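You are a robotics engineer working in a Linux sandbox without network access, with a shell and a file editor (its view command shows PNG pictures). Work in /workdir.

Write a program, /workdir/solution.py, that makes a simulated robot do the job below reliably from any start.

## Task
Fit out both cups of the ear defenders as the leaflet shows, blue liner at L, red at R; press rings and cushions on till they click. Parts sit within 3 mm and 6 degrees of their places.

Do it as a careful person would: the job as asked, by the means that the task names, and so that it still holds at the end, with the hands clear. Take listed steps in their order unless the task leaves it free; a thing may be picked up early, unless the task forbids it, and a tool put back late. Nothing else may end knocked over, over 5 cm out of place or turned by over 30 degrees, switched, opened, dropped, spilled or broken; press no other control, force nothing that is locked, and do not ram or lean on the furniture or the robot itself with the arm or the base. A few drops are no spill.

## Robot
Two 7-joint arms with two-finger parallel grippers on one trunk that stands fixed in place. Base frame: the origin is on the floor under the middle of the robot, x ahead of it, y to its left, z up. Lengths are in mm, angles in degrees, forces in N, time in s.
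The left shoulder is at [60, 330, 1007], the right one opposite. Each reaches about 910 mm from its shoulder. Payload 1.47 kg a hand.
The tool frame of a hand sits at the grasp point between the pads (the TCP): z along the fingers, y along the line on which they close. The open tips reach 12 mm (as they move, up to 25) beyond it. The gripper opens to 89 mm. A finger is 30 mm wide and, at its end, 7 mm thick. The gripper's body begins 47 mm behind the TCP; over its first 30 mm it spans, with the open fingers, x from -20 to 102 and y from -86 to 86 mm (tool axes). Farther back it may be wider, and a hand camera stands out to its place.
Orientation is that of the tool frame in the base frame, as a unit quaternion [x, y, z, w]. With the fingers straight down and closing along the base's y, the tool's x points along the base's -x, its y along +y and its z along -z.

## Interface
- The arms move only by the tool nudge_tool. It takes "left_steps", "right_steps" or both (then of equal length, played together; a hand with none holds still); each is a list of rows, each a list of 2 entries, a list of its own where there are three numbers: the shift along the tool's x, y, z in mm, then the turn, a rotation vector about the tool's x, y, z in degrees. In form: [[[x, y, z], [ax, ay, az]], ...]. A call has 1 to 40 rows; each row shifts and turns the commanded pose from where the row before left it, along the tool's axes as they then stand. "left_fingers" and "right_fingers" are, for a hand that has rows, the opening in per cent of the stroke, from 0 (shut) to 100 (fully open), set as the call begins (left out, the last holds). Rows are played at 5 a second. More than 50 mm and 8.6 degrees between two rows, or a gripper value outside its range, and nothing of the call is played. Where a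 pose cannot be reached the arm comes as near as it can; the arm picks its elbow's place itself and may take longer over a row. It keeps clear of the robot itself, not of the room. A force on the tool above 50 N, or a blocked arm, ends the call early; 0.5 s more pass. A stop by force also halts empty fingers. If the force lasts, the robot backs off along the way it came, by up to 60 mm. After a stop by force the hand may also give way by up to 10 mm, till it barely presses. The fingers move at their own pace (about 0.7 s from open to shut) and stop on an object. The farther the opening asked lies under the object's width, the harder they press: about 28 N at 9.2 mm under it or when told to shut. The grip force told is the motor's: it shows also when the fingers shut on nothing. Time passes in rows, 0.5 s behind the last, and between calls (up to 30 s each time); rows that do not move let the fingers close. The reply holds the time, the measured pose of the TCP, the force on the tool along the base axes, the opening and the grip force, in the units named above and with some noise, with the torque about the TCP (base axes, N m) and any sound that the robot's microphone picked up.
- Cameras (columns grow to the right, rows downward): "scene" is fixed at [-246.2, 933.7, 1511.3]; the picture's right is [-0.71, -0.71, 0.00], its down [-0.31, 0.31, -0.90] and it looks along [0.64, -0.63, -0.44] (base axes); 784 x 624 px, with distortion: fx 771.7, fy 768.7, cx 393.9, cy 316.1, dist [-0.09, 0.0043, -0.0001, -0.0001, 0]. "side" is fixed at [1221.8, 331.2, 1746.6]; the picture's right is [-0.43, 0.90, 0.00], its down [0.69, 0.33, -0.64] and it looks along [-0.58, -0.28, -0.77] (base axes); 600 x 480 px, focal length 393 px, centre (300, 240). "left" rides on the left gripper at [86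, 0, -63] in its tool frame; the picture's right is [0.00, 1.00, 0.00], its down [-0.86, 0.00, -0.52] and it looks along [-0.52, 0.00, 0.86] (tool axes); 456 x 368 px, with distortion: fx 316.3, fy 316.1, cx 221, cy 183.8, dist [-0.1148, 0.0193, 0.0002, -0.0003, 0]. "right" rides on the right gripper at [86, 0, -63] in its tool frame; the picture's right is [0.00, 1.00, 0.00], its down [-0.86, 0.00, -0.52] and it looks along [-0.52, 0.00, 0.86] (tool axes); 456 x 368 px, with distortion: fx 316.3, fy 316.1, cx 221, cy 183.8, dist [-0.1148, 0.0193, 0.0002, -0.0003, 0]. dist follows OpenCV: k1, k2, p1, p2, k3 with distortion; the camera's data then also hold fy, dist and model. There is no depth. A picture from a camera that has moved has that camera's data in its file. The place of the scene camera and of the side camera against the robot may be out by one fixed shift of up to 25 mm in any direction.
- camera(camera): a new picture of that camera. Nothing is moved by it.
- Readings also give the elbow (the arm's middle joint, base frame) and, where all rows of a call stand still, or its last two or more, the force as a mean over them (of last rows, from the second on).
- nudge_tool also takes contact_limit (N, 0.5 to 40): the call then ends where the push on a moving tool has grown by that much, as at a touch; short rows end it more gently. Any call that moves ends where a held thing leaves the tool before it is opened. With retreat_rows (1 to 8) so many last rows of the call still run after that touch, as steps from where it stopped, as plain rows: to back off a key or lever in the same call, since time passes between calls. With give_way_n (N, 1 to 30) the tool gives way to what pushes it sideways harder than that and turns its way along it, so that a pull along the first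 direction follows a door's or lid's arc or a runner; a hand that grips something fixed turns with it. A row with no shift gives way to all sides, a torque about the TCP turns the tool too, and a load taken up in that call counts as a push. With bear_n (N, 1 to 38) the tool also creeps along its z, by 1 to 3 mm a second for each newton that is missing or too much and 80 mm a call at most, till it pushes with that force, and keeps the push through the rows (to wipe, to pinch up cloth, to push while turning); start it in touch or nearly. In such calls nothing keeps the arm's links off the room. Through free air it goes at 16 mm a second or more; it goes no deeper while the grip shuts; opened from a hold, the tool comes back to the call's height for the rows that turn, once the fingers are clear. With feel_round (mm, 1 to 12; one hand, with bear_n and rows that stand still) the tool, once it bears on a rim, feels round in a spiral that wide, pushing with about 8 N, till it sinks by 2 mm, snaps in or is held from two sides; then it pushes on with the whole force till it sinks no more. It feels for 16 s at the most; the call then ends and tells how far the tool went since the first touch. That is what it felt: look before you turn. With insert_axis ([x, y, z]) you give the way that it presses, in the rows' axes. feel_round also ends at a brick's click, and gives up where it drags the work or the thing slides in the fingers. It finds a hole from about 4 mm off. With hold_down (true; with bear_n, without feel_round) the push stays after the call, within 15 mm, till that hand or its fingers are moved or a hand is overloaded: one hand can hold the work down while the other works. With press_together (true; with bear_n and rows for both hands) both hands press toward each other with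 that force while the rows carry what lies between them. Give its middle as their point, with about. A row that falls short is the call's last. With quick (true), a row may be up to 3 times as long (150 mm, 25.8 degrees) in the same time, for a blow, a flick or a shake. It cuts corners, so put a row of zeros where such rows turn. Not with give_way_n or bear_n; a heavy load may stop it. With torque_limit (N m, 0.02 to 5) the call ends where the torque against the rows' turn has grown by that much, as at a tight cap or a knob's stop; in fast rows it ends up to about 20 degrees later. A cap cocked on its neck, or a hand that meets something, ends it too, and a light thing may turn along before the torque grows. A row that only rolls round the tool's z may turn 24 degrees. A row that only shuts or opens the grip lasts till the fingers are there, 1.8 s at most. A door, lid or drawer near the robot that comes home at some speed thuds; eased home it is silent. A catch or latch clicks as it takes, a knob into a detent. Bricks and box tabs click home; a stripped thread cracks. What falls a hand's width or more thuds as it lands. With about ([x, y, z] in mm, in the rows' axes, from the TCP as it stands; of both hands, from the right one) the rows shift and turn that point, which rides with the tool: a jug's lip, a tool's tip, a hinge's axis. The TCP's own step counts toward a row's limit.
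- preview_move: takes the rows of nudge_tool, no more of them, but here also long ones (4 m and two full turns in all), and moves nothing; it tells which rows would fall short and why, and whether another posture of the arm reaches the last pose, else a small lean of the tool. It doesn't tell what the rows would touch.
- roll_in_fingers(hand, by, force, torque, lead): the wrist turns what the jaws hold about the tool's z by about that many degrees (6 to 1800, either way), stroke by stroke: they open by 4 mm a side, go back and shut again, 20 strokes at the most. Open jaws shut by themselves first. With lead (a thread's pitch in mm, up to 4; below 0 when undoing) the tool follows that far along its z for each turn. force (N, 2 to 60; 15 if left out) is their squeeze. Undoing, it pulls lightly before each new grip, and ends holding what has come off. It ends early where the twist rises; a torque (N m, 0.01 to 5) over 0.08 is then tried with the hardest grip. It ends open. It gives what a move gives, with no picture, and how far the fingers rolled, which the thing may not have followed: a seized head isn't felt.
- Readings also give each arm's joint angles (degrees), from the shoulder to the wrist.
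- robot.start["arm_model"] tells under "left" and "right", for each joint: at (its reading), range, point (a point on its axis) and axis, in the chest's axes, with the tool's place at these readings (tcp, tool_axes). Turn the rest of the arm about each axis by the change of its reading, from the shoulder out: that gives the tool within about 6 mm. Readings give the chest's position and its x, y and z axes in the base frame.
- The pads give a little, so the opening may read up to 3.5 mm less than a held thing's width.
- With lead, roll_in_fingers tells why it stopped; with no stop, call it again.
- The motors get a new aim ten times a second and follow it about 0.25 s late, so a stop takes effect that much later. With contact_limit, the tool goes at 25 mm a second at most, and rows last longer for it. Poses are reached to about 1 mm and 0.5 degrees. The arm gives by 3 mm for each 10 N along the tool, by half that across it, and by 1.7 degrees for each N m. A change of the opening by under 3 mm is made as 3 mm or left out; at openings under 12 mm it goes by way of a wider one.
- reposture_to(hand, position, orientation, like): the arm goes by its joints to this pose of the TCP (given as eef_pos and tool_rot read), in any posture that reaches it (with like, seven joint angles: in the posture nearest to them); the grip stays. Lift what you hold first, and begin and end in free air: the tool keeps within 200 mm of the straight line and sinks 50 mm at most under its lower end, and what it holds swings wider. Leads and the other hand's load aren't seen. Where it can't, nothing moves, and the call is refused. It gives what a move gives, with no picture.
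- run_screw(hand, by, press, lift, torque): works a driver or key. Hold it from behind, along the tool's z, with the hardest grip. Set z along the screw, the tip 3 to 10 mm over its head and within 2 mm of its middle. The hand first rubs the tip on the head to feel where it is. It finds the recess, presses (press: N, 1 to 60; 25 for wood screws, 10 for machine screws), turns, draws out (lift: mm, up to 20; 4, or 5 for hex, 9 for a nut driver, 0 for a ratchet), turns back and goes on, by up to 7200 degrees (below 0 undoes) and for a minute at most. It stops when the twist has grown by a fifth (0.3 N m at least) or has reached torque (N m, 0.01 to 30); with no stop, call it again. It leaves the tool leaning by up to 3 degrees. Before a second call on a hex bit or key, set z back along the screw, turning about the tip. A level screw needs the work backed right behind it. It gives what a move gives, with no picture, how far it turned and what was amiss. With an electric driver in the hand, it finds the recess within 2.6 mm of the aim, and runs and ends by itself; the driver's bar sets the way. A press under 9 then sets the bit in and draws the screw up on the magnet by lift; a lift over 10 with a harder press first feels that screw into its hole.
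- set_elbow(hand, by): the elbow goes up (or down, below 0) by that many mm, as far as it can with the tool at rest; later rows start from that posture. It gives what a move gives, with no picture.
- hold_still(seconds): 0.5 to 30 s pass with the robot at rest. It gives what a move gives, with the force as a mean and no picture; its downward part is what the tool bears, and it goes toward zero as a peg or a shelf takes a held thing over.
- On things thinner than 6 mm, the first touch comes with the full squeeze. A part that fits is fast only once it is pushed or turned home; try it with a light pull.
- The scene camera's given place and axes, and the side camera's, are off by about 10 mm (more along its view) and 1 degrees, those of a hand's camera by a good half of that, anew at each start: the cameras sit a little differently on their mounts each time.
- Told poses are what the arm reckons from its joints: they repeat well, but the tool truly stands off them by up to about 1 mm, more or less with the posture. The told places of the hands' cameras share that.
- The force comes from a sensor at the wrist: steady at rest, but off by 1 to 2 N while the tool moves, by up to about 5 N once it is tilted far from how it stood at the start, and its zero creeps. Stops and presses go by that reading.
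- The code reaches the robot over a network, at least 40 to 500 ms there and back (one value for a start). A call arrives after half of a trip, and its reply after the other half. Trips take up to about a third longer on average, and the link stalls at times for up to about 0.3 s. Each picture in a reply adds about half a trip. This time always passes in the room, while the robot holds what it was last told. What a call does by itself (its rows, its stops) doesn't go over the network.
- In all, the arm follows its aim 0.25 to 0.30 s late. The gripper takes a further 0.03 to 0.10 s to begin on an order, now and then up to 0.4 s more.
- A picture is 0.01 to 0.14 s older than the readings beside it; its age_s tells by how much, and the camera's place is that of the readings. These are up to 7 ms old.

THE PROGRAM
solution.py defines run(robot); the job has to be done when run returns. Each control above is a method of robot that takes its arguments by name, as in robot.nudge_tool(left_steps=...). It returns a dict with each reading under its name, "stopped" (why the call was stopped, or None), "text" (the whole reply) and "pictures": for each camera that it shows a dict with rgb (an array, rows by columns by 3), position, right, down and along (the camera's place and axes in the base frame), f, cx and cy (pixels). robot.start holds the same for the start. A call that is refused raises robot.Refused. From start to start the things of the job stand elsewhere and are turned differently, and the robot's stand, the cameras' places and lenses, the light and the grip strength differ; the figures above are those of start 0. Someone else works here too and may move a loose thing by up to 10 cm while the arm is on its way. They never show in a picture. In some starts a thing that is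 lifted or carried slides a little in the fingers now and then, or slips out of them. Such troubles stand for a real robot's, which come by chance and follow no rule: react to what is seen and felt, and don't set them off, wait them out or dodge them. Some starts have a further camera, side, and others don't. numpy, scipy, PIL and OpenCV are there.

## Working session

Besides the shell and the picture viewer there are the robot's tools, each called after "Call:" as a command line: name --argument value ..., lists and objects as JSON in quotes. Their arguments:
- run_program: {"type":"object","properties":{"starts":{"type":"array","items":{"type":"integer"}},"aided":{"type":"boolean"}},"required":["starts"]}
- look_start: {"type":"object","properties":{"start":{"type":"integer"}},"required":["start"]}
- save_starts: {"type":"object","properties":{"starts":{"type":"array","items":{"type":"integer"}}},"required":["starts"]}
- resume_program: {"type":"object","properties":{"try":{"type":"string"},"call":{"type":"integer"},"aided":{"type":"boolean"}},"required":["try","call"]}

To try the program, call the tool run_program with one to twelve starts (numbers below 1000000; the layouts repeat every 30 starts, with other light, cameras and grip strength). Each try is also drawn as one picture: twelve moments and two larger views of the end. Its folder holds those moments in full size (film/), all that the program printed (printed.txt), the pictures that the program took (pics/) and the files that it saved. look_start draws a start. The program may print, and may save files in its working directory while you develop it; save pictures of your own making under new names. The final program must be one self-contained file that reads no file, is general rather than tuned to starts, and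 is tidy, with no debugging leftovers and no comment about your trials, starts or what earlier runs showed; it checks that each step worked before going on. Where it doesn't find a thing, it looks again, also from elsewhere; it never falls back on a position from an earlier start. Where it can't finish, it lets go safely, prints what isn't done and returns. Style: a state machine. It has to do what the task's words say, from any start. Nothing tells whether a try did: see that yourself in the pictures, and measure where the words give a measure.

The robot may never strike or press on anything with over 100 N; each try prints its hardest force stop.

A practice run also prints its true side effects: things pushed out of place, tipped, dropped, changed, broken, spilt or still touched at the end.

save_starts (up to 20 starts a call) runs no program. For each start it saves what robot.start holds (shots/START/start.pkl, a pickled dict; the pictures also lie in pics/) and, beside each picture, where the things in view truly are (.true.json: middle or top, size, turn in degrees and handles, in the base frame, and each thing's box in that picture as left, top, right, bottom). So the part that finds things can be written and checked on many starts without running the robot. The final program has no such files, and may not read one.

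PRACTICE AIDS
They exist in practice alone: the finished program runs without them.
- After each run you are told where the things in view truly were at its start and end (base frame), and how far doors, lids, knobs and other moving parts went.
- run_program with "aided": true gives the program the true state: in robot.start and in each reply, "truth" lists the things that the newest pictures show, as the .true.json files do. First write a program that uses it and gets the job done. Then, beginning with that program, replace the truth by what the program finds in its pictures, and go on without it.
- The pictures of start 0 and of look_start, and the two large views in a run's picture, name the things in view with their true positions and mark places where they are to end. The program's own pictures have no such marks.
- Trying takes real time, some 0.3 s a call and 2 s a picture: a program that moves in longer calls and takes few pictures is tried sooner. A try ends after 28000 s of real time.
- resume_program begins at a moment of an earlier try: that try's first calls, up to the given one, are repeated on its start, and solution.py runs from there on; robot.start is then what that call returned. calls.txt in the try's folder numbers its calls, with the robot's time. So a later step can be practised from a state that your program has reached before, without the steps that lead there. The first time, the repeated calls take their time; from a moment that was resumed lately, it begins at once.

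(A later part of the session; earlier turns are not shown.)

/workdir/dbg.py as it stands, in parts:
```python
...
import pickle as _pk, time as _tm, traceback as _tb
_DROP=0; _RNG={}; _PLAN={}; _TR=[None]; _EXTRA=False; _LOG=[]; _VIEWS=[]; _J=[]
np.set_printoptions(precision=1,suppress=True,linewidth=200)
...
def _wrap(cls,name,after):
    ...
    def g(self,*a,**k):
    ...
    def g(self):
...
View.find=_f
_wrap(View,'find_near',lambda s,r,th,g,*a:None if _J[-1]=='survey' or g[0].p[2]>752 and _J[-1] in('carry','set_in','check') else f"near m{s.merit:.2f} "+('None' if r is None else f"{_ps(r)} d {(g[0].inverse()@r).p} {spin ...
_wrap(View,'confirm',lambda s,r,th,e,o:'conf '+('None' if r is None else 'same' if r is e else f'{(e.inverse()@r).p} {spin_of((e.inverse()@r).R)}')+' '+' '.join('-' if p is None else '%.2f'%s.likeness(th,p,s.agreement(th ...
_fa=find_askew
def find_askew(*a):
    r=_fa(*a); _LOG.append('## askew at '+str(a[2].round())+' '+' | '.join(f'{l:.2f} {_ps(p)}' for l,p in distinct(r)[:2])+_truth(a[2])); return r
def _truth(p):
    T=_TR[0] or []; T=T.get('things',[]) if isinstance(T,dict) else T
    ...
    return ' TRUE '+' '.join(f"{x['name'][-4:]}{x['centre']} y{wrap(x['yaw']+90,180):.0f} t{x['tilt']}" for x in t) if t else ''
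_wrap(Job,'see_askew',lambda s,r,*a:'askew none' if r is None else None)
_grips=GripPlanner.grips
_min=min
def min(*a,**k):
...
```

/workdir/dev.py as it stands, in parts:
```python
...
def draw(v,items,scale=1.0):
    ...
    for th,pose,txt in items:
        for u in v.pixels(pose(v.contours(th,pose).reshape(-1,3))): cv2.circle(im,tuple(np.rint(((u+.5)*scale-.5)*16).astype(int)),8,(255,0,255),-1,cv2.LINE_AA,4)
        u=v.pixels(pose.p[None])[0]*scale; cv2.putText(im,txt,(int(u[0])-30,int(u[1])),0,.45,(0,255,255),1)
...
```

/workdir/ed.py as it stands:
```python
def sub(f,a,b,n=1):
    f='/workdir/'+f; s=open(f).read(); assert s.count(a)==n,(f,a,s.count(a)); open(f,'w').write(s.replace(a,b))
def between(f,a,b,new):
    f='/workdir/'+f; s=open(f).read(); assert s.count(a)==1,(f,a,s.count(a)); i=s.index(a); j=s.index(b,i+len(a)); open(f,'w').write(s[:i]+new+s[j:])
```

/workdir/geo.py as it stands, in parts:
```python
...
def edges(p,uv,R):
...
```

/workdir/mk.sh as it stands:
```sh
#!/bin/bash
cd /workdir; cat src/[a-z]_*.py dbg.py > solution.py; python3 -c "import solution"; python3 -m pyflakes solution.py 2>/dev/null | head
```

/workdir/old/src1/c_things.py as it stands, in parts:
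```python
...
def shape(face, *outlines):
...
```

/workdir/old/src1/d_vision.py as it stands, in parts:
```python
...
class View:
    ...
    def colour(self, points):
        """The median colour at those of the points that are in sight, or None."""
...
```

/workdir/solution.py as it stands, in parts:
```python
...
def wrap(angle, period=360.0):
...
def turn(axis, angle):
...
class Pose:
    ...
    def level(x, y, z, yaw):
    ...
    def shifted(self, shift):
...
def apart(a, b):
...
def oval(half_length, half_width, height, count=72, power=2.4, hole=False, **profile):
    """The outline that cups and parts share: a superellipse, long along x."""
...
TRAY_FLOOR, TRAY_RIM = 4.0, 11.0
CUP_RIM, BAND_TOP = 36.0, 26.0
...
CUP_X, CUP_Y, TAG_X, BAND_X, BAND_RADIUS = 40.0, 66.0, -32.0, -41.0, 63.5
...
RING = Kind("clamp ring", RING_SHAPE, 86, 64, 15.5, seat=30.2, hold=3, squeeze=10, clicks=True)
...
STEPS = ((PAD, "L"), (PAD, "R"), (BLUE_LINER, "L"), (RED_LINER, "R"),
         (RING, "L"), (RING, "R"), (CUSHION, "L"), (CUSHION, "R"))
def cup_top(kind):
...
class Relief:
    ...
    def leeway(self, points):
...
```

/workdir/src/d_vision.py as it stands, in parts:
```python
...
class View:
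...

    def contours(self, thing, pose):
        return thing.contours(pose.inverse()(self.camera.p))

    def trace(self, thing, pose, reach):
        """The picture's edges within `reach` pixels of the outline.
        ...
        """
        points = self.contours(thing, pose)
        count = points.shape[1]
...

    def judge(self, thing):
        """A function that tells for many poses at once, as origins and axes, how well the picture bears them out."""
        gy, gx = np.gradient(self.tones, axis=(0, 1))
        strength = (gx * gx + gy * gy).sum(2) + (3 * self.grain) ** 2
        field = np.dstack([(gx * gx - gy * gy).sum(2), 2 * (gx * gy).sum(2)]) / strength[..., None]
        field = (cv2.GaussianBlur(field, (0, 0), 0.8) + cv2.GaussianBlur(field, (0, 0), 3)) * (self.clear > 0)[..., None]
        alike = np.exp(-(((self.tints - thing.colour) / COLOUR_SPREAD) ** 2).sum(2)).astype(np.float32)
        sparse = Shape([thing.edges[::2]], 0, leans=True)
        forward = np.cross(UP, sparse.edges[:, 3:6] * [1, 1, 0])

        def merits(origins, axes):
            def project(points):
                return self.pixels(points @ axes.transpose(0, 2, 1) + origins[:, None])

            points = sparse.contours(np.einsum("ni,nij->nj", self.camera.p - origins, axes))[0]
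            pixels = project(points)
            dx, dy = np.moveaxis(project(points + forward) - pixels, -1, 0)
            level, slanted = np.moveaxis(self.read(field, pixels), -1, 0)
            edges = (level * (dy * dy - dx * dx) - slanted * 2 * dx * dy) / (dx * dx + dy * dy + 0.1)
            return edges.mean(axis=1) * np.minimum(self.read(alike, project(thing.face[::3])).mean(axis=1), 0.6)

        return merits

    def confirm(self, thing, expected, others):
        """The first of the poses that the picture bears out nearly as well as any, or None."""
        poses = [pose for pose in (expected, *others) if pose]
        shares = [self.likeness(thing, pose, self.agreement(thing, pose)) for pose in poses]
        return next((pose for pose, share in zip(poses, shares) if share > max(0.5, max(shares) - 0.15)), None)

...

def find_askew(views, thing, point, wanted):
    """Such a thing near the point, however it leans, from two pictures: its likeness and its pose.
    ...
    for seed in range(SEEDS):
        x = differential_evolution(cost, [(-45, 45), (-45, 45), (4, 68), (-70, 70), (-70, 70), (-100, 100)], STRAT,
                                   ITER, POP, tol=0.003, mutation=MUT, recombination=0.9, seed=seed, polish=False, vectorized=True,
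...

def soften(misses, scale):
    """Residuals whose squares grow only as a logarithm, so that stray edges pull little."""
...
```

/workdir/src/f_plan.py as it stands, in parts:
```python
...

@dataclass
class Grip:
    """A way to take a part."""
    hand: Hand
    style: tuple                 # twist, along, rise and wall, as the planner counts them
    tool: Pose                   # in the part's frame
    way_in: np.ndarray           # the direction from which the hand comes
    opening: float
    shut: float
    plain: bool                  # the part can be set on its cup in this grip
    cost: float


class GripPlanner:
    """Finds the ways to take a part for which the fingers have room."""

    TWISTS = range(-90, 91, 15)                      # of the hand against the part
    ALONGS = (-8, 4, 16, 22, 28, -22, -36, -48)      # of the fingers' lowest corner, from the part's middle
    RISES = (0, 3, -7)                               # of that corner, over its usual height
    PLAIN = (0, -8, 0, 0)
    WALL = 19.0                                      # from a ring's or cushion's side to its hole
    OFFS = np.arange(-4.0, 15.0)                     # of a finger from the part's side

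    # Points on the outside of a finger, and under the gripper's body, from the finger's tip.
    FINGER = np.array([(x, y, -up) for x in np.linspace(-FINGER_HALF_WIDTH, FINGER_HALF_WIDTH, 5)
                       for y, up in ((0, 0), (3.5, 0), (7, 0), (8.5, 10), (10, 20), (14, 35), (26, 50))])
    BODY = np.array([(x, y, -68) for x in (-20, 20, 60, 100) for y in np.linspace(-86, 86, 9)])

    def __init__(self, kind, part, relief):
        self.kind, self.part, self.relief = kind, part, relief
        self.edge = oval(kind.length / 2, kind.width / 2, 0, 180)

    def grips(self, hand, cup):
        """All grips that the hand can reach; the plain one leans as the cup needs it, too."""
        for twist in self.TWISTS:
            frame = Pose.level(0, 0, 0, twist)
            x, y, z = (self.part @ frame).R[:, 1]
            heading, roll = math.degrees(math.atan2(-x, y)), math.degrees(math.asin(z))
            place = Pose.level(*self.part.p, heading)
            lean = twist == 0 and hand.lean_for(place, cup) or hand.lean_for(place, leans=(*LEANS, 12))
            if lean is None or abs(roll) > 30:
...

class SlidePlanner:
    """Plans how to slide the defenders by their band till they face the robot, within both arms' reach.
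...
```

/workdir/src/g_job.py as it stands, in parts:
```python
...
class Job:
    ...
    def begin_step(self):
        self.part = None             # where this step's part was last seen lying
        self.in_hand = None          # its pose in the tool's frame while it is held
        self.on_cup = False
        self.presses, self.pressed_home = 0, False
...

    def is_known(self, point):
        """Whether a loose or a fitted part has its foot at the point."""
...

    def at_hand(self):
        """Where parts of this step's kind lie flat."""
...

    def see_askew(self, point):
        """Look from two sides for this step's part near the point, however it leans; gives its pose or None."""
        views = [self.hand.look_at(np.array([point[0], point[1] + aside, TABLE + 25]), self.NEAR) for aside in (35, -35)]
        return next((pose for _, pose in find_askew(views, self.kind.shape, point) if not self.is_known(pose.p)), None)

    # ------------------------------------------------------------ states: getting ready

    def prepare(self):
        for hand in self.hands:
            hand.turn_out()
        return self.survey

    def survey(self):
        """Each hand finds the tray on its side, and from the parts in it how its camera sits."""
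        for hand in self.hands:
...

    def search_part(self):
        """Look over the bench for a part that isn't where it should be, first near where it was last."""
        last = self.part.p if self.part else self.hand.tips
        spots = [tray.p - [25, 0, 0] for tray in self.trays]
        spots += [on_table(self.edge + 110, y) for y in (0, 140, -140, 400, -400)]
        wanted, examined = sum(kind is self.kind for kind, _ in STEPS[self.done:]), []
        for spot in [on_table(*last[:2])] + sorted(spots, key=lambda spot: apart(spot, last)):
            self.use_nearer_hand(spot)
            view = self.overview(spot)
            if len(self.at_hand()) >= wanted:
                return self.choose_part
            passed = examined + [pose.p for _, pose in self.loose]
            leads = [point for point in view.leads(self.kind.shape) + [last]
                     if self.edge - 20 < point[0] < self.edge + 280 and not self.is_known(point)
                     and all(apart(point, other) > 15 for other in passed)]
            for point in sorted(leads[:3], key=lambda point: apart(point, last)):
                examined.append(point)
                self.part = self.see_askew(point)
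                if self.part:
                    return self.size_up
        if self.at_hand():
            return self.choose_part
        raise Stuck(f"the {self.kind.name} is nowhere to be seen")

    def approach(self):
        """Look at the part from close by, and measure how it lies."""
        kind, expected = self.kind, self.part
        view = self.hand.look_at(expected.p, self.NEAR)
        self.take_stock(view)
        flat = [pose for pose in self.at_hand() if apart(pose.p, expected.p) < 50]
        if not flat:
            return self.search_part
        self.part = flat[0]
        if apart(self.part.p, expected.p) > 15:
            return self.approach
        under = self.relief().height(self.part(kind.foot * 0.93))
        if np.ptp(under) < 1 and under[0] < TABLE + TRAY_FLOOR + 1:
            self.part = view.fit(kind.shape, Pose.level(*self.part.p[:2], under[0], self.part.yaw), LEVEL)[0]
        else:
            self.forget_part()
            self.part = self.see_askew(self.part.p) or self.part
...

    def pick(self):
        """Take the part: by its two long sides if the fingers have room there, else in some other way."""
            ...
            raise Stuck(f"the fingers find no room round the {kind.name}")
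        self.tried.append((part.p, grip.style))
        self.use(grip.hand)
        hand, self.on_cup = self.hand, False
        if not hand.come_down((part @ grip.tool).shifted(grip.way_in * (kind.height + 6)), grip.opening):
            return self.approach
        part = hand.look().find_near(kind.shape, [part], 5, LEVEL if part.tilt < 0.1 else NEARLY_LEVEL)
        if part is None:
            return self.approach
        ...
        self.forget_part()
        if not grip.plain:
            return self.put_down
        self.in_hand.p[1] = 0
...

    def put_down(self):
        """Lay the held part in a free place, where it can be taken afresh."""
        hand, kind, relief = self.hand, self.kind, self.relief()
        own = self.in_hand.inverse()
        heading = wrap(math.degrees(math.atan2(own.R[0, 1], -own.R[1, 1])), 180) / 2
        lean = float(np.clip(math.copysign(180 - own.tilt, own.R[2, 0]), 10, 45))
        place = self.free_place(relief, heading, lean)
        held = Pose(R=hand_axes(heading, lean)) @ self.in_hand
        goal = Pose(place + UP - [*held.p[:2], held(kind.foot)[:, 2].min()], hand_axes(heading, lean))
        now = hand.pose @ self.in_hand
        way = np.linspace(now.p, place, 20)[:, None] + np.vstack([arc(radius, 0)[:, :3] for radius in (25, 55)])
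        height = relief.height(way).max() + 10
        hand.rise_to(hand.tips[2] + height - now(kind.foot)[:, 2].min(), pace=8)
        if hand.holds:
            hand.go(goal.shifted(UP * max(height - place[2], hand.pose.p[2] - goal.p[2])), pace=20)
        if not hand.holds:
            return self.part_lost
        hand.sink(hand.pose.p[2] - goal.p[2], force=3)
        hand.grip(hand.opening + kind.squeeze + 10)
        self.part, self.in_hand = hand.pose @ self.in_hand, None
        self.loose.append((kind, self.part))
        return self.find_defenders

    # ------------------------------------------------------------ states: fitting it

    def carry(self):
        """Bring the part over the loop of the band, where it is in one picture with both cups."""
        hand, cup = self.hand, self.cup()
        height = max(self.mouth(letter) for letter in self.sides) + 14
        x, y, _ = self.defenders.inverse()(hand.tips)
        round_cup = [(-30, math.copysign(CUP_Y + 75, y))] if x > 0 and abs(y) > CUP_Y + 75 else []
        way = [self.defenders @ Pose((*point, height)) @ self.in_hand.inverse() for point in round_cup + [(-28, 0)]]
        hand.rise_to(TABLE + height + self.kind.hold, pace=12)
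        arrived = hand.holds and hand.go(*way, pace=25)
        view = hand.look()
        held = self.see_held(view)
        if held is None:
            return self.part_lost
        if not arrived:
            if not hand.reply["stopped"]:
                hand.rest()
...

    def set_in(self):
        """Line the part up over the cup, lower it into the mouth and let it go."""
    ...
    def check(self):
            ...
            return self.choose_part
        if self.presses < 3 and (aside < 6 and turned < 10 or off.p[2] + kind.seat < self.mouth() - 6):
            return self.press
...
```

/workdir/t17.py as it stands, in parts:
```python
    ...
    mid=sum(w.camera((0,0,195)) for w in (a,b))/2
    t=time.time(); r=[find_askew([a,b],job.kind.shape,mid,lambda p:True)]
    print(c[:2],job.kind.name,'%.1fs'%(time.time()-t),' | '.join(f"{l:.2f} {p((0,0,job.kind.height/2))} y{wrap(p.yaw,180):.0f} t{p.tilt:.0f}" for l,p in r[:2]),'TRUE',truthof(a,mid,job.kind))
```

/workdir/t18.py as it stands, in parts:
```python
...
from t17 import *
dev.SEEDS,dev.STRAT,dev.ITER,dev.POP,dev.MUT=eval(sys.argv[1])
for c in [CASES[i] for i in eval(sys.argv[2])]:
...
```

```bash
cd /workdir; sed -i 's/(-100, 100)\], STRAT,/(-100, 100)], (), STRAT,/' src/d_vision.py; python3 t18.py "4,'rand1bin',200,30,(0.3,0.8)" "0,7,10" 2>&1 | tail -16; python3 t18.py "6,'randtobest1bin',100,30,(0.4,0.9)" "0,7,10" 2>&1 | tail -22
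```

```text
   -1.568 0.48 [  0.6  -1.4  39.8 -12.3  10.    2.9]
   -1.567 0.44 [  0.6  -1.4  39.6 -12.4   9.7   3.2]
   -1.567 0.46 [  0.7  -1.6  39.8 -12.2  10.3   2.7]
   -1.566 0.44 [  0.7  -1.5  39.7 -12.3   9.7   2.6]
('016_start101', 22) damper pad 2.3s 0.48 [668.8 113.2 791.4] y1 t15 TRUE [662.0, 108.0, 780.0] y18 t52
   -0.911 0.52 [ 43.  -35.2  28.9  66.8  -4.3  -1.3]
   -0.899 0.92 [ 0.6 -0.1 16.8  2.2  6.4 -3.1]
   -0.912 0.49 [ 43.1 -35.2  28.7  66.9  -4.4  -1.1]
   -0.912 0.50 [ 43.  -35.3  28.3  67.1  -4.3  -0.9]
('016_start38', 22) damper pad 3.8s 0.92 [696.6 221.9 766.8] y-3 t9 TRUE [695.0, 222.0, 767.0] y-3 t9
   -0.842 0.59 [ 0.5  1.1 17.3  4.4 -9.   0.5]
   -0.842 0.59 [ 0.5  1.1 17.4  4.1 -8.9  0.5]
   -0.842 0.60 [ 0.4  1.3 17.3  4.1 -9.1  0.5]
   -0.842 0.59 [ 0.4  1.2 17.1  4.2 -8.8  0.2]
('016_start38', 120) cushion 2.3s 0.60 [599.3  68.6 771.2] y1 t12 TRUE [598.0, 69.0, 768.0] y4 t165
   -1.564 0.52 [ 0.7 -1.7 40.7 14.7  9.9  3.4]
   -1.566 0.46 [  0.4  -1.7  40.  -12.    7.8   1.4]
   -1.568 0.46 [  0.5  -1.5  39.4 -12.2   9.9   2.9]
   -1.568 0.43 [  0.6  -1.5  39.6 -12.6  10.    3.1]
   -1.567 0.45 [  0.6  -1.6  39.8 -12.8  10.2   3.2]
   -1.566 0.45 [  0.5  -1.5  39.8 -12.5   9.9   3.6]
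('016_start101', 22) damper pad 2.0s 0.52 [668.9 113.4 791.9] y5 t20 TRUE [662.0, 108.0, 780.0] y18 t52
   -0.905 0.52 [ 44.  -34.7  29.8  67.1  -4.2 -26.9]
   -0.900 0.91 [ 0.6 -0.1 16.6  2.1  8.6 -2.7]
   -0.900 0.90 [ 0.6 -0.1 16.5 -0.3  8.2 -2.3]
   -0.902 0.57 [ 32.4 -34.   29.9  67.3  -4.2   3.4]
   -0.900 0.91 [ 0.5 -0.1 16.6  2.1  8.2 -2.6]
   -0.900 0.91 [ 0.6 -0.1 16.6  2.2  8.3 -2.6]
('016_start38', 22) damper pad 2.2s 0.91 [696.6 222.  766.8] y-3 t9 TRUE [695.0, 222.0, 767.0] y-3 t9
   -0.843 0.59 [ 0.5  1.1 17.6  4.1 -8.9  0.3]
   -0.843 0.60 [ 0.5  1.2 17.4  4.2 -8.8  0.3]
   -0.843 0.62 [ 0.5  1.1 17.4  4.1 -9.2  0.5]
   -0.843 0.59 [ 0.5  1.2 17.4  4.4 -9.2  0.1]
   -0.843 0.61 [ 0.5  1.1 17.5  3.8 -9.   0.1]
   -0.843 0.58 [ 0.5  1.2 17.3  4.  -8.7  0.3]
('016_start38', 120) cushion 1.8s 0.62 [599.3  68.6 771.2] y1 t12 TRUE [598.0, 69.0, 768.0] y4 t165
```

```bash
cd /workdir; python3 - <<'EOF'
from ed import *
f='src/d_vision.py'
sub(f,'''            return edges.mean(axis=1) * np.minimum(self.read(alike, project(thing.face[::3])).mean(axis=1), 0.6)
''','''            outward = np.stack([-dy, dx], -1) / np.hypot(dx, dy)[..., None]
            inside, outside = (self.read(alike, pixels + outward * step) for step in (-2.5, 2.5))
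            face = self.read(alike, project(thing.face[::3])).mean(axis=1)
            return (edges * inside + K * (inside - outside)).mean(axis=1) * face * axes[:, 2, 2].clip(0) ** 0.15
''')
sub(f,"alike = np.exp(-(((self.tints - thing.colour) / COLOUR_SPREAD) ** 2).sum(2)).astype(np.float32)","""alike = 1.6 - 1.4 * np.linalg.norm((self.tints - thing.colour) / COLOUR_SPREAD, axis=2)
        alike = cv2.GaussianBlur(alike.clip(0, 1).astype(np.float32), (0, 0), 1)
        self.alike = alike""")
sub('t18.py',"dev.SEEDS,","dev.K,dev.SEEDS,")
open('t18.py','a').write("    ims=globals().setdefault('ims',[]); ims.append((b.alike*255).astype(np.uint8)[...,None].repeat(3,2))\nmont(ims,'view/a.png',4,.6)\n")
EOF
python3 t18.py "1,3,'rand1bin',200,30,(0.3,0.8)" "0,1,2,7,8,9,10,4" 2>&1 | tail -32
```

```text
   -2.230 0.60 [ -8.6 -10.   26.2 -35.   25.6   2.1]
   -2.233 0.60 [ -8.8 -10.1  26.  -35.2  26.3   1.5]
   -2.232 0.61 [ -8.5  -9.9  26.4 -35.1  26.    2. ]
('016_start101', 22) damper pad 2.7s 0.61 [659.2 105.5 776.1] y-5 t43 TRUE [662.0, 108.0, 780.0] y18 t52
   -2.264 0.60 [ -7.7  -8.4  26.8 -35.5  26.3   1.1]
   -2.263 0.60 [ -7.7  -8.4  26.6 -35.4  26.1   0.9]
   -2.262 0.57 [ -7.7  -8.4  26.6 -35.5  25.9   1.2]
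('016_start101', 25) damper pad 2.5s 0.60 [659.8 105.6 776.9] y-5 t42 TRUE [662.0, 108.0, 780.0] y18 t52
   -2.306 0.60 [ -8.   -8.   26.6 -34.5  27.5  -0.8]
   -2.309 0.62 [ -8.   -8.   26.6 -34.3  27.6  -0.8]
   -2.307 0.60 [ -8.1  -7.9  26.3 -33.7  27.6  -0.9]
('016_start101', 31) damper pad 2.4s 0.62 [661.  106.4 777.4] y-8 t42 TRUE [664.0, 108.0, 780.0] y16 t52
   -2.248 0.90 [ 0.6 -0.1 17.   3.5  8.6 -2.4]
   -2.250 0.90 [ 0.6 -0.  17.2  3.8  7.5 -2.5]
   -2.248 0.91 [ 0.7 -0.1 17.2  3.2  7.2 -2.4]
('016_start38', 22) damper pad 2.0s 0.91 [696.6 221.9 766.8] y-3 t9 TRUE [695.0, 222.0, 767.0] y-3 t9
   -4.120 0.95 [ 0.2  0.  14.   8.2 -0.3 -3. ]
   -4.121 0.96 [ 0.1  0.1 13.7  7.8 -0.2 -3.8]
   -4.125 0.96 [ 0.2  0.  13.9  8.  -0.2 -3.2]
('016_start38', 70) clamp ring 1.6s 0.96 [ 673.7 -159.6  766.5] y-3 t8 TRUE [673.0, -160.0, 765.0] y-4 t8
   -4.231 0.88 [ 4.3 -0.4 36.8  0.1 -8.   5. ]
   -4.232 0.88 [ 4.3 -0.5 36.5  0.3 -7.7  5.1]
   -4.230 0.88 [ 4.3 -0.5 36.7 -0.1 -8.2  5. ]
('016_start38', 84) clamp ring 1.6s 0.88 [605.2 -15.5 789.2] y5 t8 TRUE [605.0, -15.0, 789.0] y5 t9
   -1.387 0.60 [  0.6   0.8  18.4  14.5 -10.3   3. ]
   -1.387 0.59 [  0.4   0.8  18.3  14.5 -10.2   2.8]
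   -1.386 0.59 [  0.4   0.8  18.3  14.4 -10.4   2.8]
('016_start38', 120) cushion 2.0s 0.60 [599.3  68.6 771.2] y1 t12 TRUE [598.0, 69.0, 768.0] y4 t165
   -1.486 0.36 [  8.  -26.3  38.5 -35.3  21.5  -7.2]
   -1.538 0.46 [-11.7 -11.6  10.9  52.9   6.2 -99.5]
   -1.491 0.34 [  8.1 -26.4  38.3 -34.9  21.3  -7.3]
('016_start103', 29) damper pad 3.9s 0.46 [ 695.8 -265.3  759.4] y73 t53 TRUE 
```

View /workdir/view/a.png

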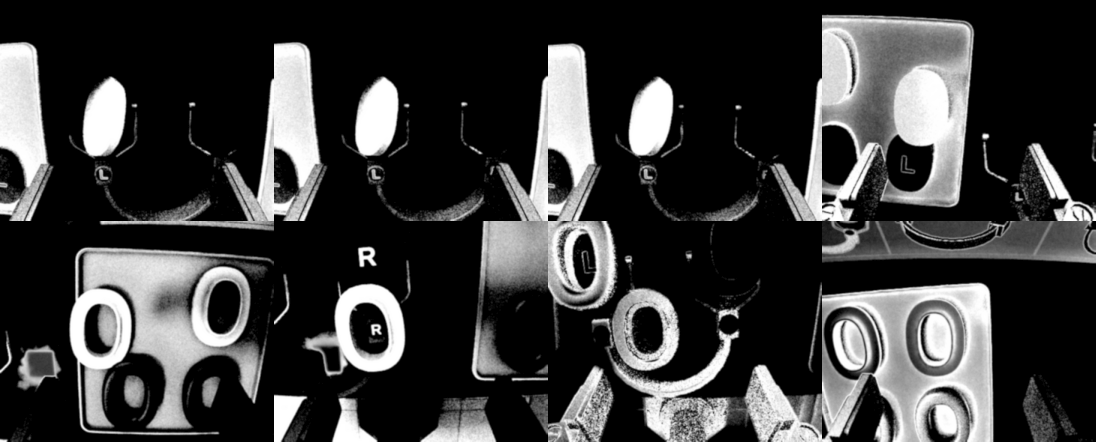

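```bash
cd /workdir; python3 - <<'EOF'
from ed import *
f='src/d_vision.py'
between(f,"    def judge(self","    def confirm(self",'''    def judge(self, thing):
        """A function that scores many poses at once, given as origins and axes, by edges and colour."""
        gy, gx = np.gradient(self.tones, axis=(0, 1))
        strength = (gx * gx + gy * gy).sum(2) + (3 * self.grain) ** 2
        field = np.dstack([(gx * gx - gy * gy).sum(2), 2 * (gx * gy).sum(2)]) / strength[..., None]
        field = cv2.GaussianBlur(field, (0, 0), 0.8) + cv2.GaussianBlur(field, (0, 0), 3)
        alike = 1.6 - 1.4 * np.linalg.norm((self.tints - thing.colour) / COLOUR_SPREAD, axis=2)
        alike = cv2.GaussianBlur((alike.clip(0, 1) * (self.clear > 0)).astype(np.float32), (0, 0), 1)
        sparse = Shape([thing.edges[::2]], 0, leans=True)
        forward = np.cross(UP, sparse.edges[:, 3:6] * [1, 1, 0])

        def scores(origins, axes):
            def project(points):
                return self.pixels(points @ axes.transpose(0, 2, 1) + origins[:, None])

            points = sparse.contours(np.einsum("ni,nij->nj", self.camera.p - origins, axes))[0]
            pixels = project(points)
            along = project(points + forward) - pixels
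            dx, dy = np.moveaxis(along, -1, 0) / (np.linalg.norm(along, axis=-1) + 0.01)
            square, slanted = np.moveaxis(self.read(field, pixels), -1, 0)
            edges = square * (dy * dy - dx * dx) - slanted * 2 * dx * dy
            inside, outside = (self.read(alike, pixels + np.stack([-dy, dx], -1) * step) for step in (-2.5, 2.5))
            face = self.read(alike, project(thing.face[::3])).mean(axis=1)
            return (edges * inside + inside - outside).mean(axis=1) * face * axes[:, 2, 2].clip(0) ** 0.15

        return scores

''')
between(f,"def find_askew(views","def soften(",'''def find_askew(views, thing, point, others):
    """Such a thing near the point, however it leans, from two pictures: its likeness and its pose.

    others holds the middles of things that it is not.
    """
    thing = thing.leaning()
    judges = [view.judge(thing) for view in views]

    def frames(x):
        """Origins and axes from columns that hold the middle's place, the tilts about x and y, and the yaw."""
        axes = spin(x[3:].T * [1, 1, 0]) @ spin(x[3:].T * UP)
        return x[:3].T - axes[..., 2] * thing.level / 2, axes

    def cost(x):
        is_new = np.all(np.linalg.norm((x[:3].T[:, None] - np.reshape(others, (-1, 3))) * [1, 1, 2], axis=2) > 14, axis=1)
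        return -sum(judge(*frames(x)) for judge in judges) * is_new

    def fitted(guess):
        pose, share = views[0].fit(thing, guess, FREE, (6, 4, 2.5, 2), views[1:])
        return max(view.likeness(thing, pose, share) for view in views), pose

    bounds = [(point[0] - 50, point[0] + 50), (point[1] - 50, point[1] + 50), (TABLE + 4, TABLE + 68),
              (-70, 70), (-70, 70), (-100, 100)]
    found = []
    for seed in range(3):
        x = differential_evolution(cost, bounds, strategy="rand1bin", maxiter=200, popsize=30, tol=0.003, seed=seed,
                                   mutation=(0.3, 0.8), recombination=0.9, polish=False, vectorized=True,
                                   updating="deferred").x
        found.append(fitted(Pose(*(batch[0] for batch in frames(x[:, None])))))
    for _ in range(3):
        best = best_first(found)[0][1]
        found += [fitted(best.changed(jolt)) for jolt in np.vstack([np.eye(6), -np.eye(6)]) * (3, 3, 4, 8, 8, 8)]
    return best_first(found)[0]


''')
sub(f,'''    def contours(self, thing, pose):
        return thing.contours(pose.inverse()(self.camera.p))

''','')
sub(f,"points = self.contours(thing, pose)","points = thing.contours(pose.inverse()(self.camera.p))")
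sub('dev.py',"v.contours(th,pose)","th.contours(pose.inverse()(v.camera.p))")
sub('t17.py',"mid,lambda p:True)]","mid,[])]")
EOF
python3 t17.py
```

```text
('016_start101', 22) damper pad 5.0s 0.77 [662.5 107.5 780.7] y-6 t51 TRUE [662.0, 108.0, 780.0] y18 t52
('016_start101', 25) damper pad 5.2s 0.76 [662.7 107.6 781. ] y-6 t51 TRUE [662.0, 108.0, 780.0] y18 t52
('016_start101', 31) damper pad 5.0s 0.77 [663.8 108.4 781.1] y-8 t51 TRUE [664.0, 108.0, 780.0] y16 t52
('016_start103', 22) damper pad 7.8s 0.50 [ 690.9 -169.6  758.5] y-80 t54 TRUE 
('016_start103', 29) damper pad 7.2s 0.43 [ 705.  -267.9  754.2] y-13 t35 TRUE 
('016_start103', 34) damper pad 6.4s 0.62 [ 632.6 -312.8  782.2] y4 t65 TRUE 
('016_start103', 42) damper pad 6.5s 0.62 [ 633.8 -312.6  780.5] y5 t63 TRUE 
('016_start38', 22) damper pad 3.5s 0.93 [696.6 222.  766.8] y-3 t9 TRUE [695.0, 222.0, 767.0] y-3 t9
('016_start38', 70) clamp ring 3.1s 0.97 [ 673.7 -159.6  766.6] y-3 t8 TRUE [673.0, -160.0, 765.0] y-4 t8
('016_start38', 84) clamp ring 3.3s 0.88 [605.2 -15.5 789.3] y5 t8 TRUE [605.0, -15.0, 789.0] y5 t9
('016_start38', 120) cushion 3.8s 0.60 [599.3  68.6 771.2] y1 t12 TRUE [598.0, 69.0, 768.0] y4 t165
```

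```bash
cd /workdir; python3 - <<'EOF'
from ed import *
f='src/f_plan.py'
between(f,"@dataclass\nclass Grip:","class SlidePlanner:",'''@dataclass
class Grip:
    """A way to take a part."""
    hand: Hand
    style: tuple                 # how the planner came by it
    tool: Pose                   # in the part's frame
    way_in: np.ndarray           # the direction from which the hand comes
    opening: float
    shut: float
    cost: float


class GripPlanner:
    """Finds the ways to take a part for which the fingers have room."""

    TWISTS = range(-90, 91, 15)                      # of the hand against the part
    ALONGS = (-8, 4, 16, 22, 28, -22, -36, -48)      # of the fingers' lowest corner, from the part's middle
    RISES = (0, 3, -7)                               # of that corner, over its usual height
    PLAIN = ("sides", 0, -8, 0)                      # the one grip in which a part is set on its cup
    MOST_ROLL = 30.0
    WALL = 19.0                                      # from a ring's or cushion's side to its hole
    OFFS = np.arange(-4.0, 15.0)                     # of a finger from the part

    # Points on the outside of a finger, and under the gripper's body, from the finger's tip.
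    FINGER = np.array([(x, y, -up) for x in np.linspace(-FINGER_HALF_WIDTH, FINGER_HALF_WIDTH, 5)
                       for y, up in ((0, 0), (3.5, 0), (7, 0), (8.5, 10), (10, 20), (14, 35), (26, 50))])
    BODY = np.array([(x, y, -68) for x in (-20, 20, 60, 100) for y in np.linspace(-80, 80, 9)])

    def __init__(self, kind, part, relief):
        self.kind, self.part, self.relief = kind, part, relief
        self.edge = oval(kind.length / 2, kind.width / 2, 0, 180)

    def grips(self, hand, cup):
        return filter(None, itertools.chain(self.side_grips(hand, cup), self.face_grips(hand)))

    def side_grips(self, hand, cup):
        """Grips that close in the part's plane. Those along it lean as far as the cup needs, too."""
        for twist in self.TWISTS:
            frame = Pose.level(0, 0, 0, twist)
            x, y, z = (self.part @ frame).R[:, 1]
            heading, roll = math.degrees(math.atan2(-x, y)), math.degrees(math.asin(z))
            place = Pose.level(*self.part.p, heading)
            lean = twist == 0 and hand.lean_for(place, cup) or hand.lean_for(place, leans=(*LEANS, 12))
            if lean is None or abs(roll) > self.MOST_ROLL:
                continue
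            upright = turn("z", heading) @ turn("x", roll)
            axes = (self.part @ frame).R.T @ upright @ hand_axes(0, lean)
            ahead = math.copysign(1.0, axes[0, 2])
            for along, rise in itertools.product(self.ALONGS, self.RISES):
                lowest = np.array([ahead * along, 0, self.kind.hold + rise])
                tips = frame @ Pose(lowest + ahead * FINGER_HALF_WIDTH * axes[:, 0], axes)
                for name, faces, width, cost in self.holds(tips, abs(twist) <= 15 and along == self.ALONGS[0]):
                    style = (name, twist, along, rise)
                    cost += 10 * (style != self.PLAIN) + 0.08 * abs(twist) + 0.2 * abs(roll) + 3 * (rise != 0)
                    shut = width - self.kind.squeeze * max(1.0, width / self.kind.width) ** 1.5
                    yield self.lay_out(hand, style, tips, upright[:, 2], faces, width, shut, cost)

    def holds(self, tips, over_hole):
        """What fingers with their tips there can close on, as its name, faces, width and cost."""
        firm, brushed = (self.between(tips, self.edge[:, :3] + UP * self.kind.height * share) for share in (0.62, 1))
        if firm is None or brushed is None:
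            return
        slope = 1 - np.min((self.edge[firm[0], 3:5] @ tips.R[:2, 1]) ** 2)
        low, high = min(firm[1][0], brushed[1][0]), max(firm[1][1], brushed[1][1])
        width = float(np.ptp(firm[1]))
        if slope < 0.4:
            yield "sides", (low, high), width, 20 * (1 + self.kind.clicks) * slope + high - low - width
        if self.kind.clicks and over_hole:
            yield "left wall", (low, low + self.WALL), self.WALL, 0.0
            yield "right wall", (high - self.WALL, high), self.WALL, 0.0

    def face_grips(self, hand):
        """Grips on the two faces of a part that leans steeply, at its raised edge."""
        kind, part, normal = self.kind, self.part, self.part.R[:, 2]
        heading = wrap(math.degrees(math.atan2(normal[1], normal[0])) + 90, 180)
        lean = hand.lean_for(Pose.level(*part.p, heading), leans=(12, *LEANS))
        if lean is None or part.tilt < self.MOST_ROLL:
            return
        body = np.vstack([self.edge[:, :3] * scale + UP * z for scale in np.linspace(0.3, 1, 15) for z in (0, kind.height)])
        top = max(part(kind.outline * [1, 1, 0.5]), key=lambda point: point[2])
        side = math.copysign(1.0, normal @ turn("z", heading)[:, 1])
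        for roll, depth in itertools.product((10, 20, self.MOST_ROLL), (19, 15, 11, 8)):
            upright = turn("z", heading) @ turn("x", side * roll)
            tips = part.inverse() @ Pose(top - upright[:, 2] * depth, upright @ hand_axes(0, lean))
            cost = 12 + 0.15 * abs(90 - part.tilt - roll) + 0.5 * (19 - depth)
            yield self.lay_out(hand, ("faces", roll, depth), tips, upright[:, 2], self.between(tips, body)[1],
                               kind.height, max(0.0, kind.height - 12), cost)

    @staticmethod
    def between(tips, points):
        """Of the points that lie between the fingers, the two outermost: their numbers and places; or None."""
        local = tips.inverse()(points)
        covered = np.flatnonzero((np.abs(local[:, 0]) < FINGER_HALF_WIDTH) & (local[:, 2] < 0))
        if len(covered) < 4:
            return None
        ends = covered[[local[covered, 1].argmin(), local[covered, 1].argmax()]]
        return ends, local[ends, 1]

    def lay_out(self, hand, style, tips, way_in, faces, width, shut, cost):
        """The grip whose fingers close on these faces, or None if they have no room on the way in."""
        span, length = faces[1] - faces[0], finger_length(width if self.kind is RING else shut)
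        gaps = []
        for face, side in zip(faces, (-1, 1)):
            shifts = np.column_stack([0 * self.OFFS, face + side * self.OFFS, finger_length(span + 2 * self.OFFS) - length])
            points = (self.part @ tips)(self.FINGER * [1, side, 1] + shifts[:, None])
            blocked = np.any([self.relief.leeway(points + back * way_in) < 1 for back in (0, 12, 25)], axis=(0, 2))
            gaps.append(min(self.OFFS[blocked].min(initial=self.OFFS[-1]) - 0.5, STROKE - span))
        offs = np.clip(0.4 * np.array(gaps), 1.2, 5.5)
        tool = tips @ Pose((0, (sum(faces) - offs[0] + offs[1]) / 2, -length))
        if min(gaps) < 1.5 or self.relief.leeway((self.part @ tool)(self.BODY + UP * length)).min() < 4:
            return None
        cost += sum(0.25 * max(10 - gap, 0) ** 2 for gap in gaps)
        return Grip(hand, style, tool, way_in, float(span + offs.sum()), shut, float(cost))


''')

f='src/g_job.py'
sub(f,"        self.in_hand = None          # its pose in the tool's frame while it is held\n","        self.grip = None             # the grip that it was last taken in\n        self.in_hand = None          # its pose in the tool's frame while it is held\n")
between(f,"    def is_known(self","    def at_hand(",'''    def other_parts(self):
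        """The middles of the parts that are known to lie flat or to be fitted."""
        return ([pose((0, 0, kind.height / 2)) for kind, pose in self.loose]
                + [self.cup(letter)((0, 0, kind.seat + kind.height / 2)) for kind, letter in STEPS[:self.done]])

''')
between(f,"    def see_askew(self","    # ------------------------------------------------------------ states: getting ready",'''    def see_askew(self, point):
        """Look from two sides for this step's part near the point, however it leans; gives its pose or None."""
        views = [self.hand.look_at(on_table(point[0], point[1] + aside) + UP * 25, self.NEAR) for aside in (35, -35)]
        likeness, pose = find_askew(views, self.kind.shape, point, self.other_parts())
        return pose if likeness > np.clip(self.kind.shape.least, 0.55, 0.66) else None

    def lift_over(self, relief, poses):
        """Raise the held part till it clears all on its way through these poses; gives its foot's height."""
        now, body = self.hand.pose @ self.in_hand, np.vstack([self.kind.foot * scale for scale in (0.5, 1.08)])
        height = 9 + max(relief.height(np.linspace(a(body), b(body), 30)).max() for a, b in zip([now, *poses], poses))
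        self.hand.rise_to(self.hand.tips[2] + height - now(self.kind.foot)[:, 2].min(), pace=12)
        return height

''')
between(f,"    def search_part(self","    def pick(self",'''    def search_part(self):
        """Look over the bench for a part that isn't where it should be, first near where it was last."""
        last = self.part.p if self.part else self.hand.tips
        spots = [tray.p - [25, 0, 0] for tray in self.trays]
        spots += [on_table(self.edge + 110, y) for y in (0, 140, -140, 400, -400)]
        wanted, examined = sum(kind is self.kind for kind, _ in STEPS[self.done:]), []
        for spot in [on_table(*last[:2])] + sorted(spots, key=lambda spot: apart(spot, last)):
            self.use_nearer_hand(spot)
            view = self.overview(spot)
            if len(self.at_hand()) >= wanted:
                return self.choose_part
            leads = [point for point in view.leads(self.kind.shape) if self.edge - 20 < point[0] < self.edge + 280
                     and all(apart(point, other) > 20 for other in self.other_parts())]
            for point in [last] + leads[:3]:
                if all(apart(point, other) > 30 for other in examined):
                    examined.append(point)
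                    self.part = self.see_askew(point)
                    if self.part:
                        return self.size_up
        if self.at_hand():
            return self.choose_part
        raise Stuck(f"the {self.kind.name} is nowhere to be seen")

    def approach(self):
        """Look at the part from close by, and measure how it lies."""
        kind, expected = self.kind, self.part
        view = self.hand.look_at(expected.p, self.NEAR)
        self.take_stock(view)
        flat = [pose for pose in self.at_hand() if apart(pose.p, expected.p) < 50]
        if flat:
            self.part = flat[0]
            if apart(self.part.p, expected.p) > 15:
                return self.approach
            under = self.relief().height(self.part(kind.foot * 0.93))
            if np.ptp(under) < 1 and under[0] < TABLE + TRAY_FLOOR + 1:
                self.part = view.fit(kind.shape, Pose.level(*self.part.p[:2], under[0], self.part.yaw), LEVEL)[0]
                return self.pick
            self.forget_part()
        askew = self.see_askew(self.part.p)
        self.part = askew or self.part
        return self.size_up if askew or flat else self.search_part

    def size_up(self):
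        """A part that lies on its cup may only need pressing; any other has to be taken."""
        self.on_cup = apart(self.part.p, self.cup().p) < 20 and self.part.tilt < 25
        return self.check if self.on_cup else self.pick

''')
sub(f,'''        self.tried.append((part.p, grip.style))
        self.use(grip.hand)
        hand, self.on_cup = self.hand, False
        if not hand.come_down((part @ grip.tool).shifted(grip.way_in * (kind.height + 6)), grip.opening):
''','''        self.tried.append((part.p, grip.style))
        self.use(grip.hand)
        hand, self.grip, self.on_cup = self.hand, grip, False
        if not hand.come_down((part @ grip.tool).shifted(grip.way_in * (kind.height + 6)), grip.opening):
''')
sub(f,'''        part = hand.look().find_near(kind.shape, [part], 5, LEVEL if part.tilt < 0.1 else NEARLY_LEVEL)
''','''        if part.tilt < 0.1:
            part = hand.look().find_near(kind.shape, [part], 5, LEVEL)
''')
sub(f,"        if not grip.plain:\n","        if grip.style != GripPlanner.PLAIN or part.tilt > 5:\n")
between(f,"    def put_down(self","    def set_in(self",'''    def put_down(self):
        """Lay the held part in a free place, as level as the grip allows, to take it afresh there."""
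        def attitude(heading, roll, lean):
            return Pose(R=turn("z", heading) @ turn("x", roll) @ hand_axes(0, lean))

        def awkwardness(angles):
            held = attitude(*angles) @ self.in_hand
            return held.tilt + 0.3 * max(abs(angles[0]), abs(wrap(held.yaw, 180))) + 0.1 * angles[2]

        hand, relief = self.hand, self.relief()
        heading, roll, lean = min(itertools.product(range(-45, 46, 5), (0, -15, 15, -30, 30), LEANS), key=awkwardness)
        place, tool = self.free_place(relief, heading, lean), attitude(heading, roll, lean)
        held = tool @ self.in_hand
        goal = tool.shifted(place - [*held.p[:2], held(self.kind.foot)[:, 2].min()])
        rise = self.lift_over(relief, [goal @ self.in_hand]) - place[2]
        if hand.holds:
            hand.go(goal.shifted(UP * max(rise, hand.pose.p[2] - goal.p[2])), pace=20)
        if not hand.holds:
            return self.part_lost
        hand.sink(hand.pose.p[2] - goal.p[2] - 0.5, force=3)
        hand.grip(STROKE if self.grip.style[0] == "faces" else self.grip.opening)
        self.part, self.in_hand = Pose.level(*place, held.yaw), None
        self.loose.append((self.kind, self.part))
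        return self.find_defenders

    # ------------------------------------------------------------ states: fitting it

    def carry(self):
        """Bring the part in low, behind the cups, to where it is in one picture with its own."""
        hand, kind, cup = self.hand, self.kind, self.cup()
        aside = np.clip(self.defenders.inverse()(hand.tips)[1], -CUP_Y - 75, CUP_Y + 75)
        way = [self.defenders @ Pose((CUP_X - 98, aside, 0)), cup @ Pose((-98, 0, 0)), cup @ Pose((-75, 0, 0))]
        rise = self.lift_over(self.relief(), way) - TABLE
        arrived = hand.holds and hand.go(*(pose.shifted(UP * rise) @ self.in_hand.inverse() for pose in way), pace=25)
        view = hand.look()
        held = self.see_held(view)
        if held is None:
            return self.part_lost
        if not arrived:
            if not hand.reply["stopped"]:
                hand.rest()
            return self.carry
        if held.tilt > 15 or hand.lean_for(cup.shifted(UP * CUP_RIM), leans=[180 - hand.pose.tilt]) is None:
            return self.put_down
        view.hide(held(kind.outline * [1.06, 1.06, 1]))
        seen = view.find_near(cup_top(self.last_in()), [cup], 12, (3, 3, 0, 0, 0, 0.3))
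        if seen is None:
            return self.put_down
        self.defenders = seen @ cup.inverse() @ self.defenders
        return self.set_in

''')
sub(f,"if self.presses < 3 and (aside < 6 and turned < 10 or off.p[2] + kind.seat < self.mouth() - 6):","if self.presses < 3 and off.tilt < 25 and (aside < 6 and turned < 10 or part.p[2] < TABLE + self.mouth() - 6):")
between('dbg.py',"def find_askew(*a):","def _truth(",'''def find_askew(*a):
    l,p=_fa(*a); _LOG.append(f'## askew {l:.2f} {p((0,0,a[1].level/2))} y{wrap(p.yaw,180):.0f} t{p.tilt:.0f}'+_truth(a[2])); return l,p
''')
sub('dbg.py',"_wrap(Job,'see_askew',lambda s,r,*a:'askew none' if r is None else None)\n","")
sub('dbg.py',"None if _J[-1]=='survey' or g[0].p[2]>752 and _J[-1] in('carry','set_in','check') else","None if _J[-1]=='survey' or g[0].p[2]>752 and _J[-1] in('carry','set_in','check') else")
EOF
./mk.sh; sed -i 's/^_DROP=0;/_DROP=0.6;/' solution.py; python3 t16.py 2>&1 | head -20
```

```text
011_start38 damper pad [725.  263.5 754. ] -9.655969751691208 93 0.1s
   left ('sides', -15, 16, 0) 14.0 open 65 shut 40 [21.7 -4.1 32.3] 20
   left ('sides', -60, -8, 0) 14.8 open 86 shut 54 [ 1.1 -1.9 29.4] 12
   left ('sides', 60, -8, 0) 14.8 open 86 shut 54 [ 1.1  1.9 29.4] 12
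   left ('sides', 45, -8, 0) 15.0 open 82 shut 51 [-1.1 -1.1 31. ] 20
   left ('sides', -30, 4, 0) 15.4 open 73 shut 46 [ 9.2 -4.6 31.7] 20
   left ('sides', 0, 22, 0) 15.4 open 60 shut 36 [27.9 -1.2 32.7] 20
   left ('sides', -45, -8, 0) 15.6 open 80 shut 51 [-1.8  0.4 31. ] 20
011_start41 cushion [597.3  58.9 750. ] -13.655123307235979 12 0.2s
   left ('right wall', 0, -8, 0) 10.0 open 30 shut 7 [ -2.3 -24.5  32.2] 20
   right ('right wall', 0, -8, 0) 10.0 open 30 shut 7 [ -2.3 -24.5  32.2] 20
   left ('right wall', -15, -8, 0) 11.2 open 30 shut 7 [ -9.1 -25.   32.2] 20
   left ('right wall', 15, -8, 0) 11.2 open 30 shut 7 [  4.6 -26.2  32.2] 20
   right ('right wall', -15, -8, 0) 11.2 open 30 shut 7 [ -5.3 -26.   31.1] 12
   right ('right wall', 15, -8, 0) 11.2 open 30 shut 7 [  4.6 -26.2  32.2] 20
   left ('right wall', 0, -8, 3) 13.0 open 30 shut 7 [ -2.3 -24.5  35.2] 20
011_start41 cushion [ 548.6 -246.4  754. ] 4.810724590391915 175 0.2s
   left ('sides', 0, -8, 0) 0.0 open 79 shut 56 [-3.4  0.  29.7] 25
   right ('sides', 0, -8, 0) 0.0 open 79 shut 56 [-1.2  0.  29.2] 20
   left ('left wall', 0, -8, 0) 10.0 open 30 shut 7 [-4.8 24.5 32.6] 25
```

Call:
run_program --starts '[104,105]' --aided true

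```text
start 104: the program ran to its end; ended at 583 s after 258 calls; force stops 0; side effects: none; picture: runs/017_start104/film.png
truly, at the start (base frame, mm): ear defenders middle [709.0, -72.0, 768.0], turned -1.0 degrees; damper pad middle [749.0, 273.0, 762.0], turned -80.0 degrees; cup liner middle [655.0, 169.0, 759.0], turned -87.0 degrees; damper pad middle [758.0, 180.0, 762.0], turned -87.0 degrees; cup liner middle [646.0, 263.0, 759.0], turned -81.0 degrees; clamp ring middle [751.0, -300.0, 762.0], turned -83.0 degrees; ear cushion middle [645.0, -307.0, 763.0], turned -88.0 degrees; clamp ring middle [757.0, -396.0, 762.0], turned -88.0 degrees; ear cushion middle [652.0, -403.0, 763.0], turned -84.0 degrees; foam tray middle [702.0, 221.0, 755.0], turned -84.0 degrees; cushion tray middle [701.0, -351.0, 755.0], turned -86.0 degrees
truly, at the end (base frame, mm): ear defenders middle [655.0, -22.0, 768.0], turned -98.0 degrees; damper pad middle [699.0, -95.0, 762.0], turned -99.0 degrees; cup liner middle [718.0, 36.0, 775.0], turned -98.0 degrees; damper pad middle [718.0, 35.0, 762.0], turned -99.0 degrees; cup liner middle [607.0, -39.0, 755.0], turned -120.0 degrees; clamp ring middle [751.0, -300.0, 762.0], turned -83.0 degrees; ear cushion middle [645.0, -307.0, 763.0], turned -88.0 degrees; clamp ring middle [757.0, -396.0, 762.0], turned -88.0 degrees; ear cushion middle [652.0, -403.0, 763.0], turned -84.0 degrees; cushion tray middle [701.0, -351.0, 755.0], turned -86.0 degrees; foam tray middle [702.0, 221.0, 755.0], turned -84.0 degrees
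truly, parts that move: case lid turns from 0 (shut) to 170 (open) degrees: -0 at the start, -0 to -0 on the way, -0 at the end; case lid turns from 0 (shut) to 170 (open) degrees: -0 at the start, -0 to -0 on the way, -0 at the end; case lid turns from 0 (shut) to 170 (open) degrees: -0 at the start, -0 to -0 on the way, -0 at the end; case lid turns from 0 (shut) to 170 (open) degrees: -0 at the start, -0 to -0 on the way, -0 at the end; case lid turns from 0 (shut) to 170 (open) degrees: -0 at the start, -0 to -0 on the way, -0 at the end; case lid turns from 0 (shut) to 170 (open) degrees: -0 at the start, -0 to -0 on the way, -0 at the end; case lid turns from 0 (shut) to 170 (open) degrees: -0 at the start, -0 to -0 on the way, -0 at the end
Stopped: the fingers find no room round the red liner.

start 105: the program ran to its end; ended at 1084 s after 550 calls; force stops 0; side effects: pressed on wally+ with the arm or base; picture: runs/017_start105/film.png
truly, at the start (base frame, mm): ear defenders middle [712.0, 30.0, 768.0], turned -101.0 degrees; damper pad middle [777.0, 404.0, 762.0], turned -81.0 degrees; cup liner middle [681.0, 302.0, 759.0], turned -88.0 degrees; damper pad middle [785.0, 310.0, 762.0], turned -88.0 degrees; cup liner middle [674.0, 395.0, 759.0], turned -82.0 degrees; clamp ring middle [744.0, -182.0, 762.0], turned -83.0 degrees; ear cushion middle [638.0, -190.0, 763.0], turned -88.0 degrees; clamp ring middle [751.0, -278.0, 762.0], turned -88.0 degrees; ear cushion middle [645.0, -285.0, 763.0], turned -84.0 degrees; cushion tray middle [695.0, -234.0, 755.0], turned -86.0 degrees
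truly, at the end (base frame, mm): ear defenders middle [668.0, 2.0, 768.0], turned -89.0 degrees; damper pad middle [722.0, -64.0, 762.0], turned -89.0 degrees; cup liner middle [721.0, 68.0, 775.0], turned -90.0 degrees; damper pad middle [721.0, 68.0, 762.0], turned -89.0 degrees; cup liner middle [723.0, -63.0, 775.0], turned -90.0 degrees; clamp ring middle [721.0, 69.0, 788.0], turned -89.0 degrees; ear cushion middle [721.0, 69.0, 800.0], turned -88.0 degrees; clamp ring middle [723.0, -63.0, 788.0], turned -89.0 degrees; ear cushion middle [723.0, -63.0, 800.0], turned -89.0 degrees; cushion tray middle [695.0, -234.0, 755.0], turned -86.0 degrees; foam tray middle [729.0, 353.0, 755.0], turned -85.0 degrees
truly, parts that move: case lid turns from 0 (shut) to 170 (open) degrees: -0 at the start, -0 to -0 on the way, -0 at the end; case lid turns from 0 (shut) to 170 (open) degrees: -0 at the start, -0 to -0 on the way, -0 at the end; case lid turns from 0 (shut) to 170 (open) degrees: -0 at the start, -0 to -0 on the way, -0 at the end; case lid turns from 0 (shut) to 170 (open) degrees: -0 at the start, -0 to -0 on the way, -0 at the end; case lid turns from 0 (shut) to 170 (open) degrees: -0 at the start, -0 to -0 on the way, -0 at the end; case lid turns from 0 (shut) to 170 (open) degrees: -0 at the start, -0 to -0 on the way, -0 at the end; case lid turns from 0 (shut) to 170 (open) degrees: -0 at the start, -0 to -0 on the way, -0 at the end
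Both cups are fitted out.
```

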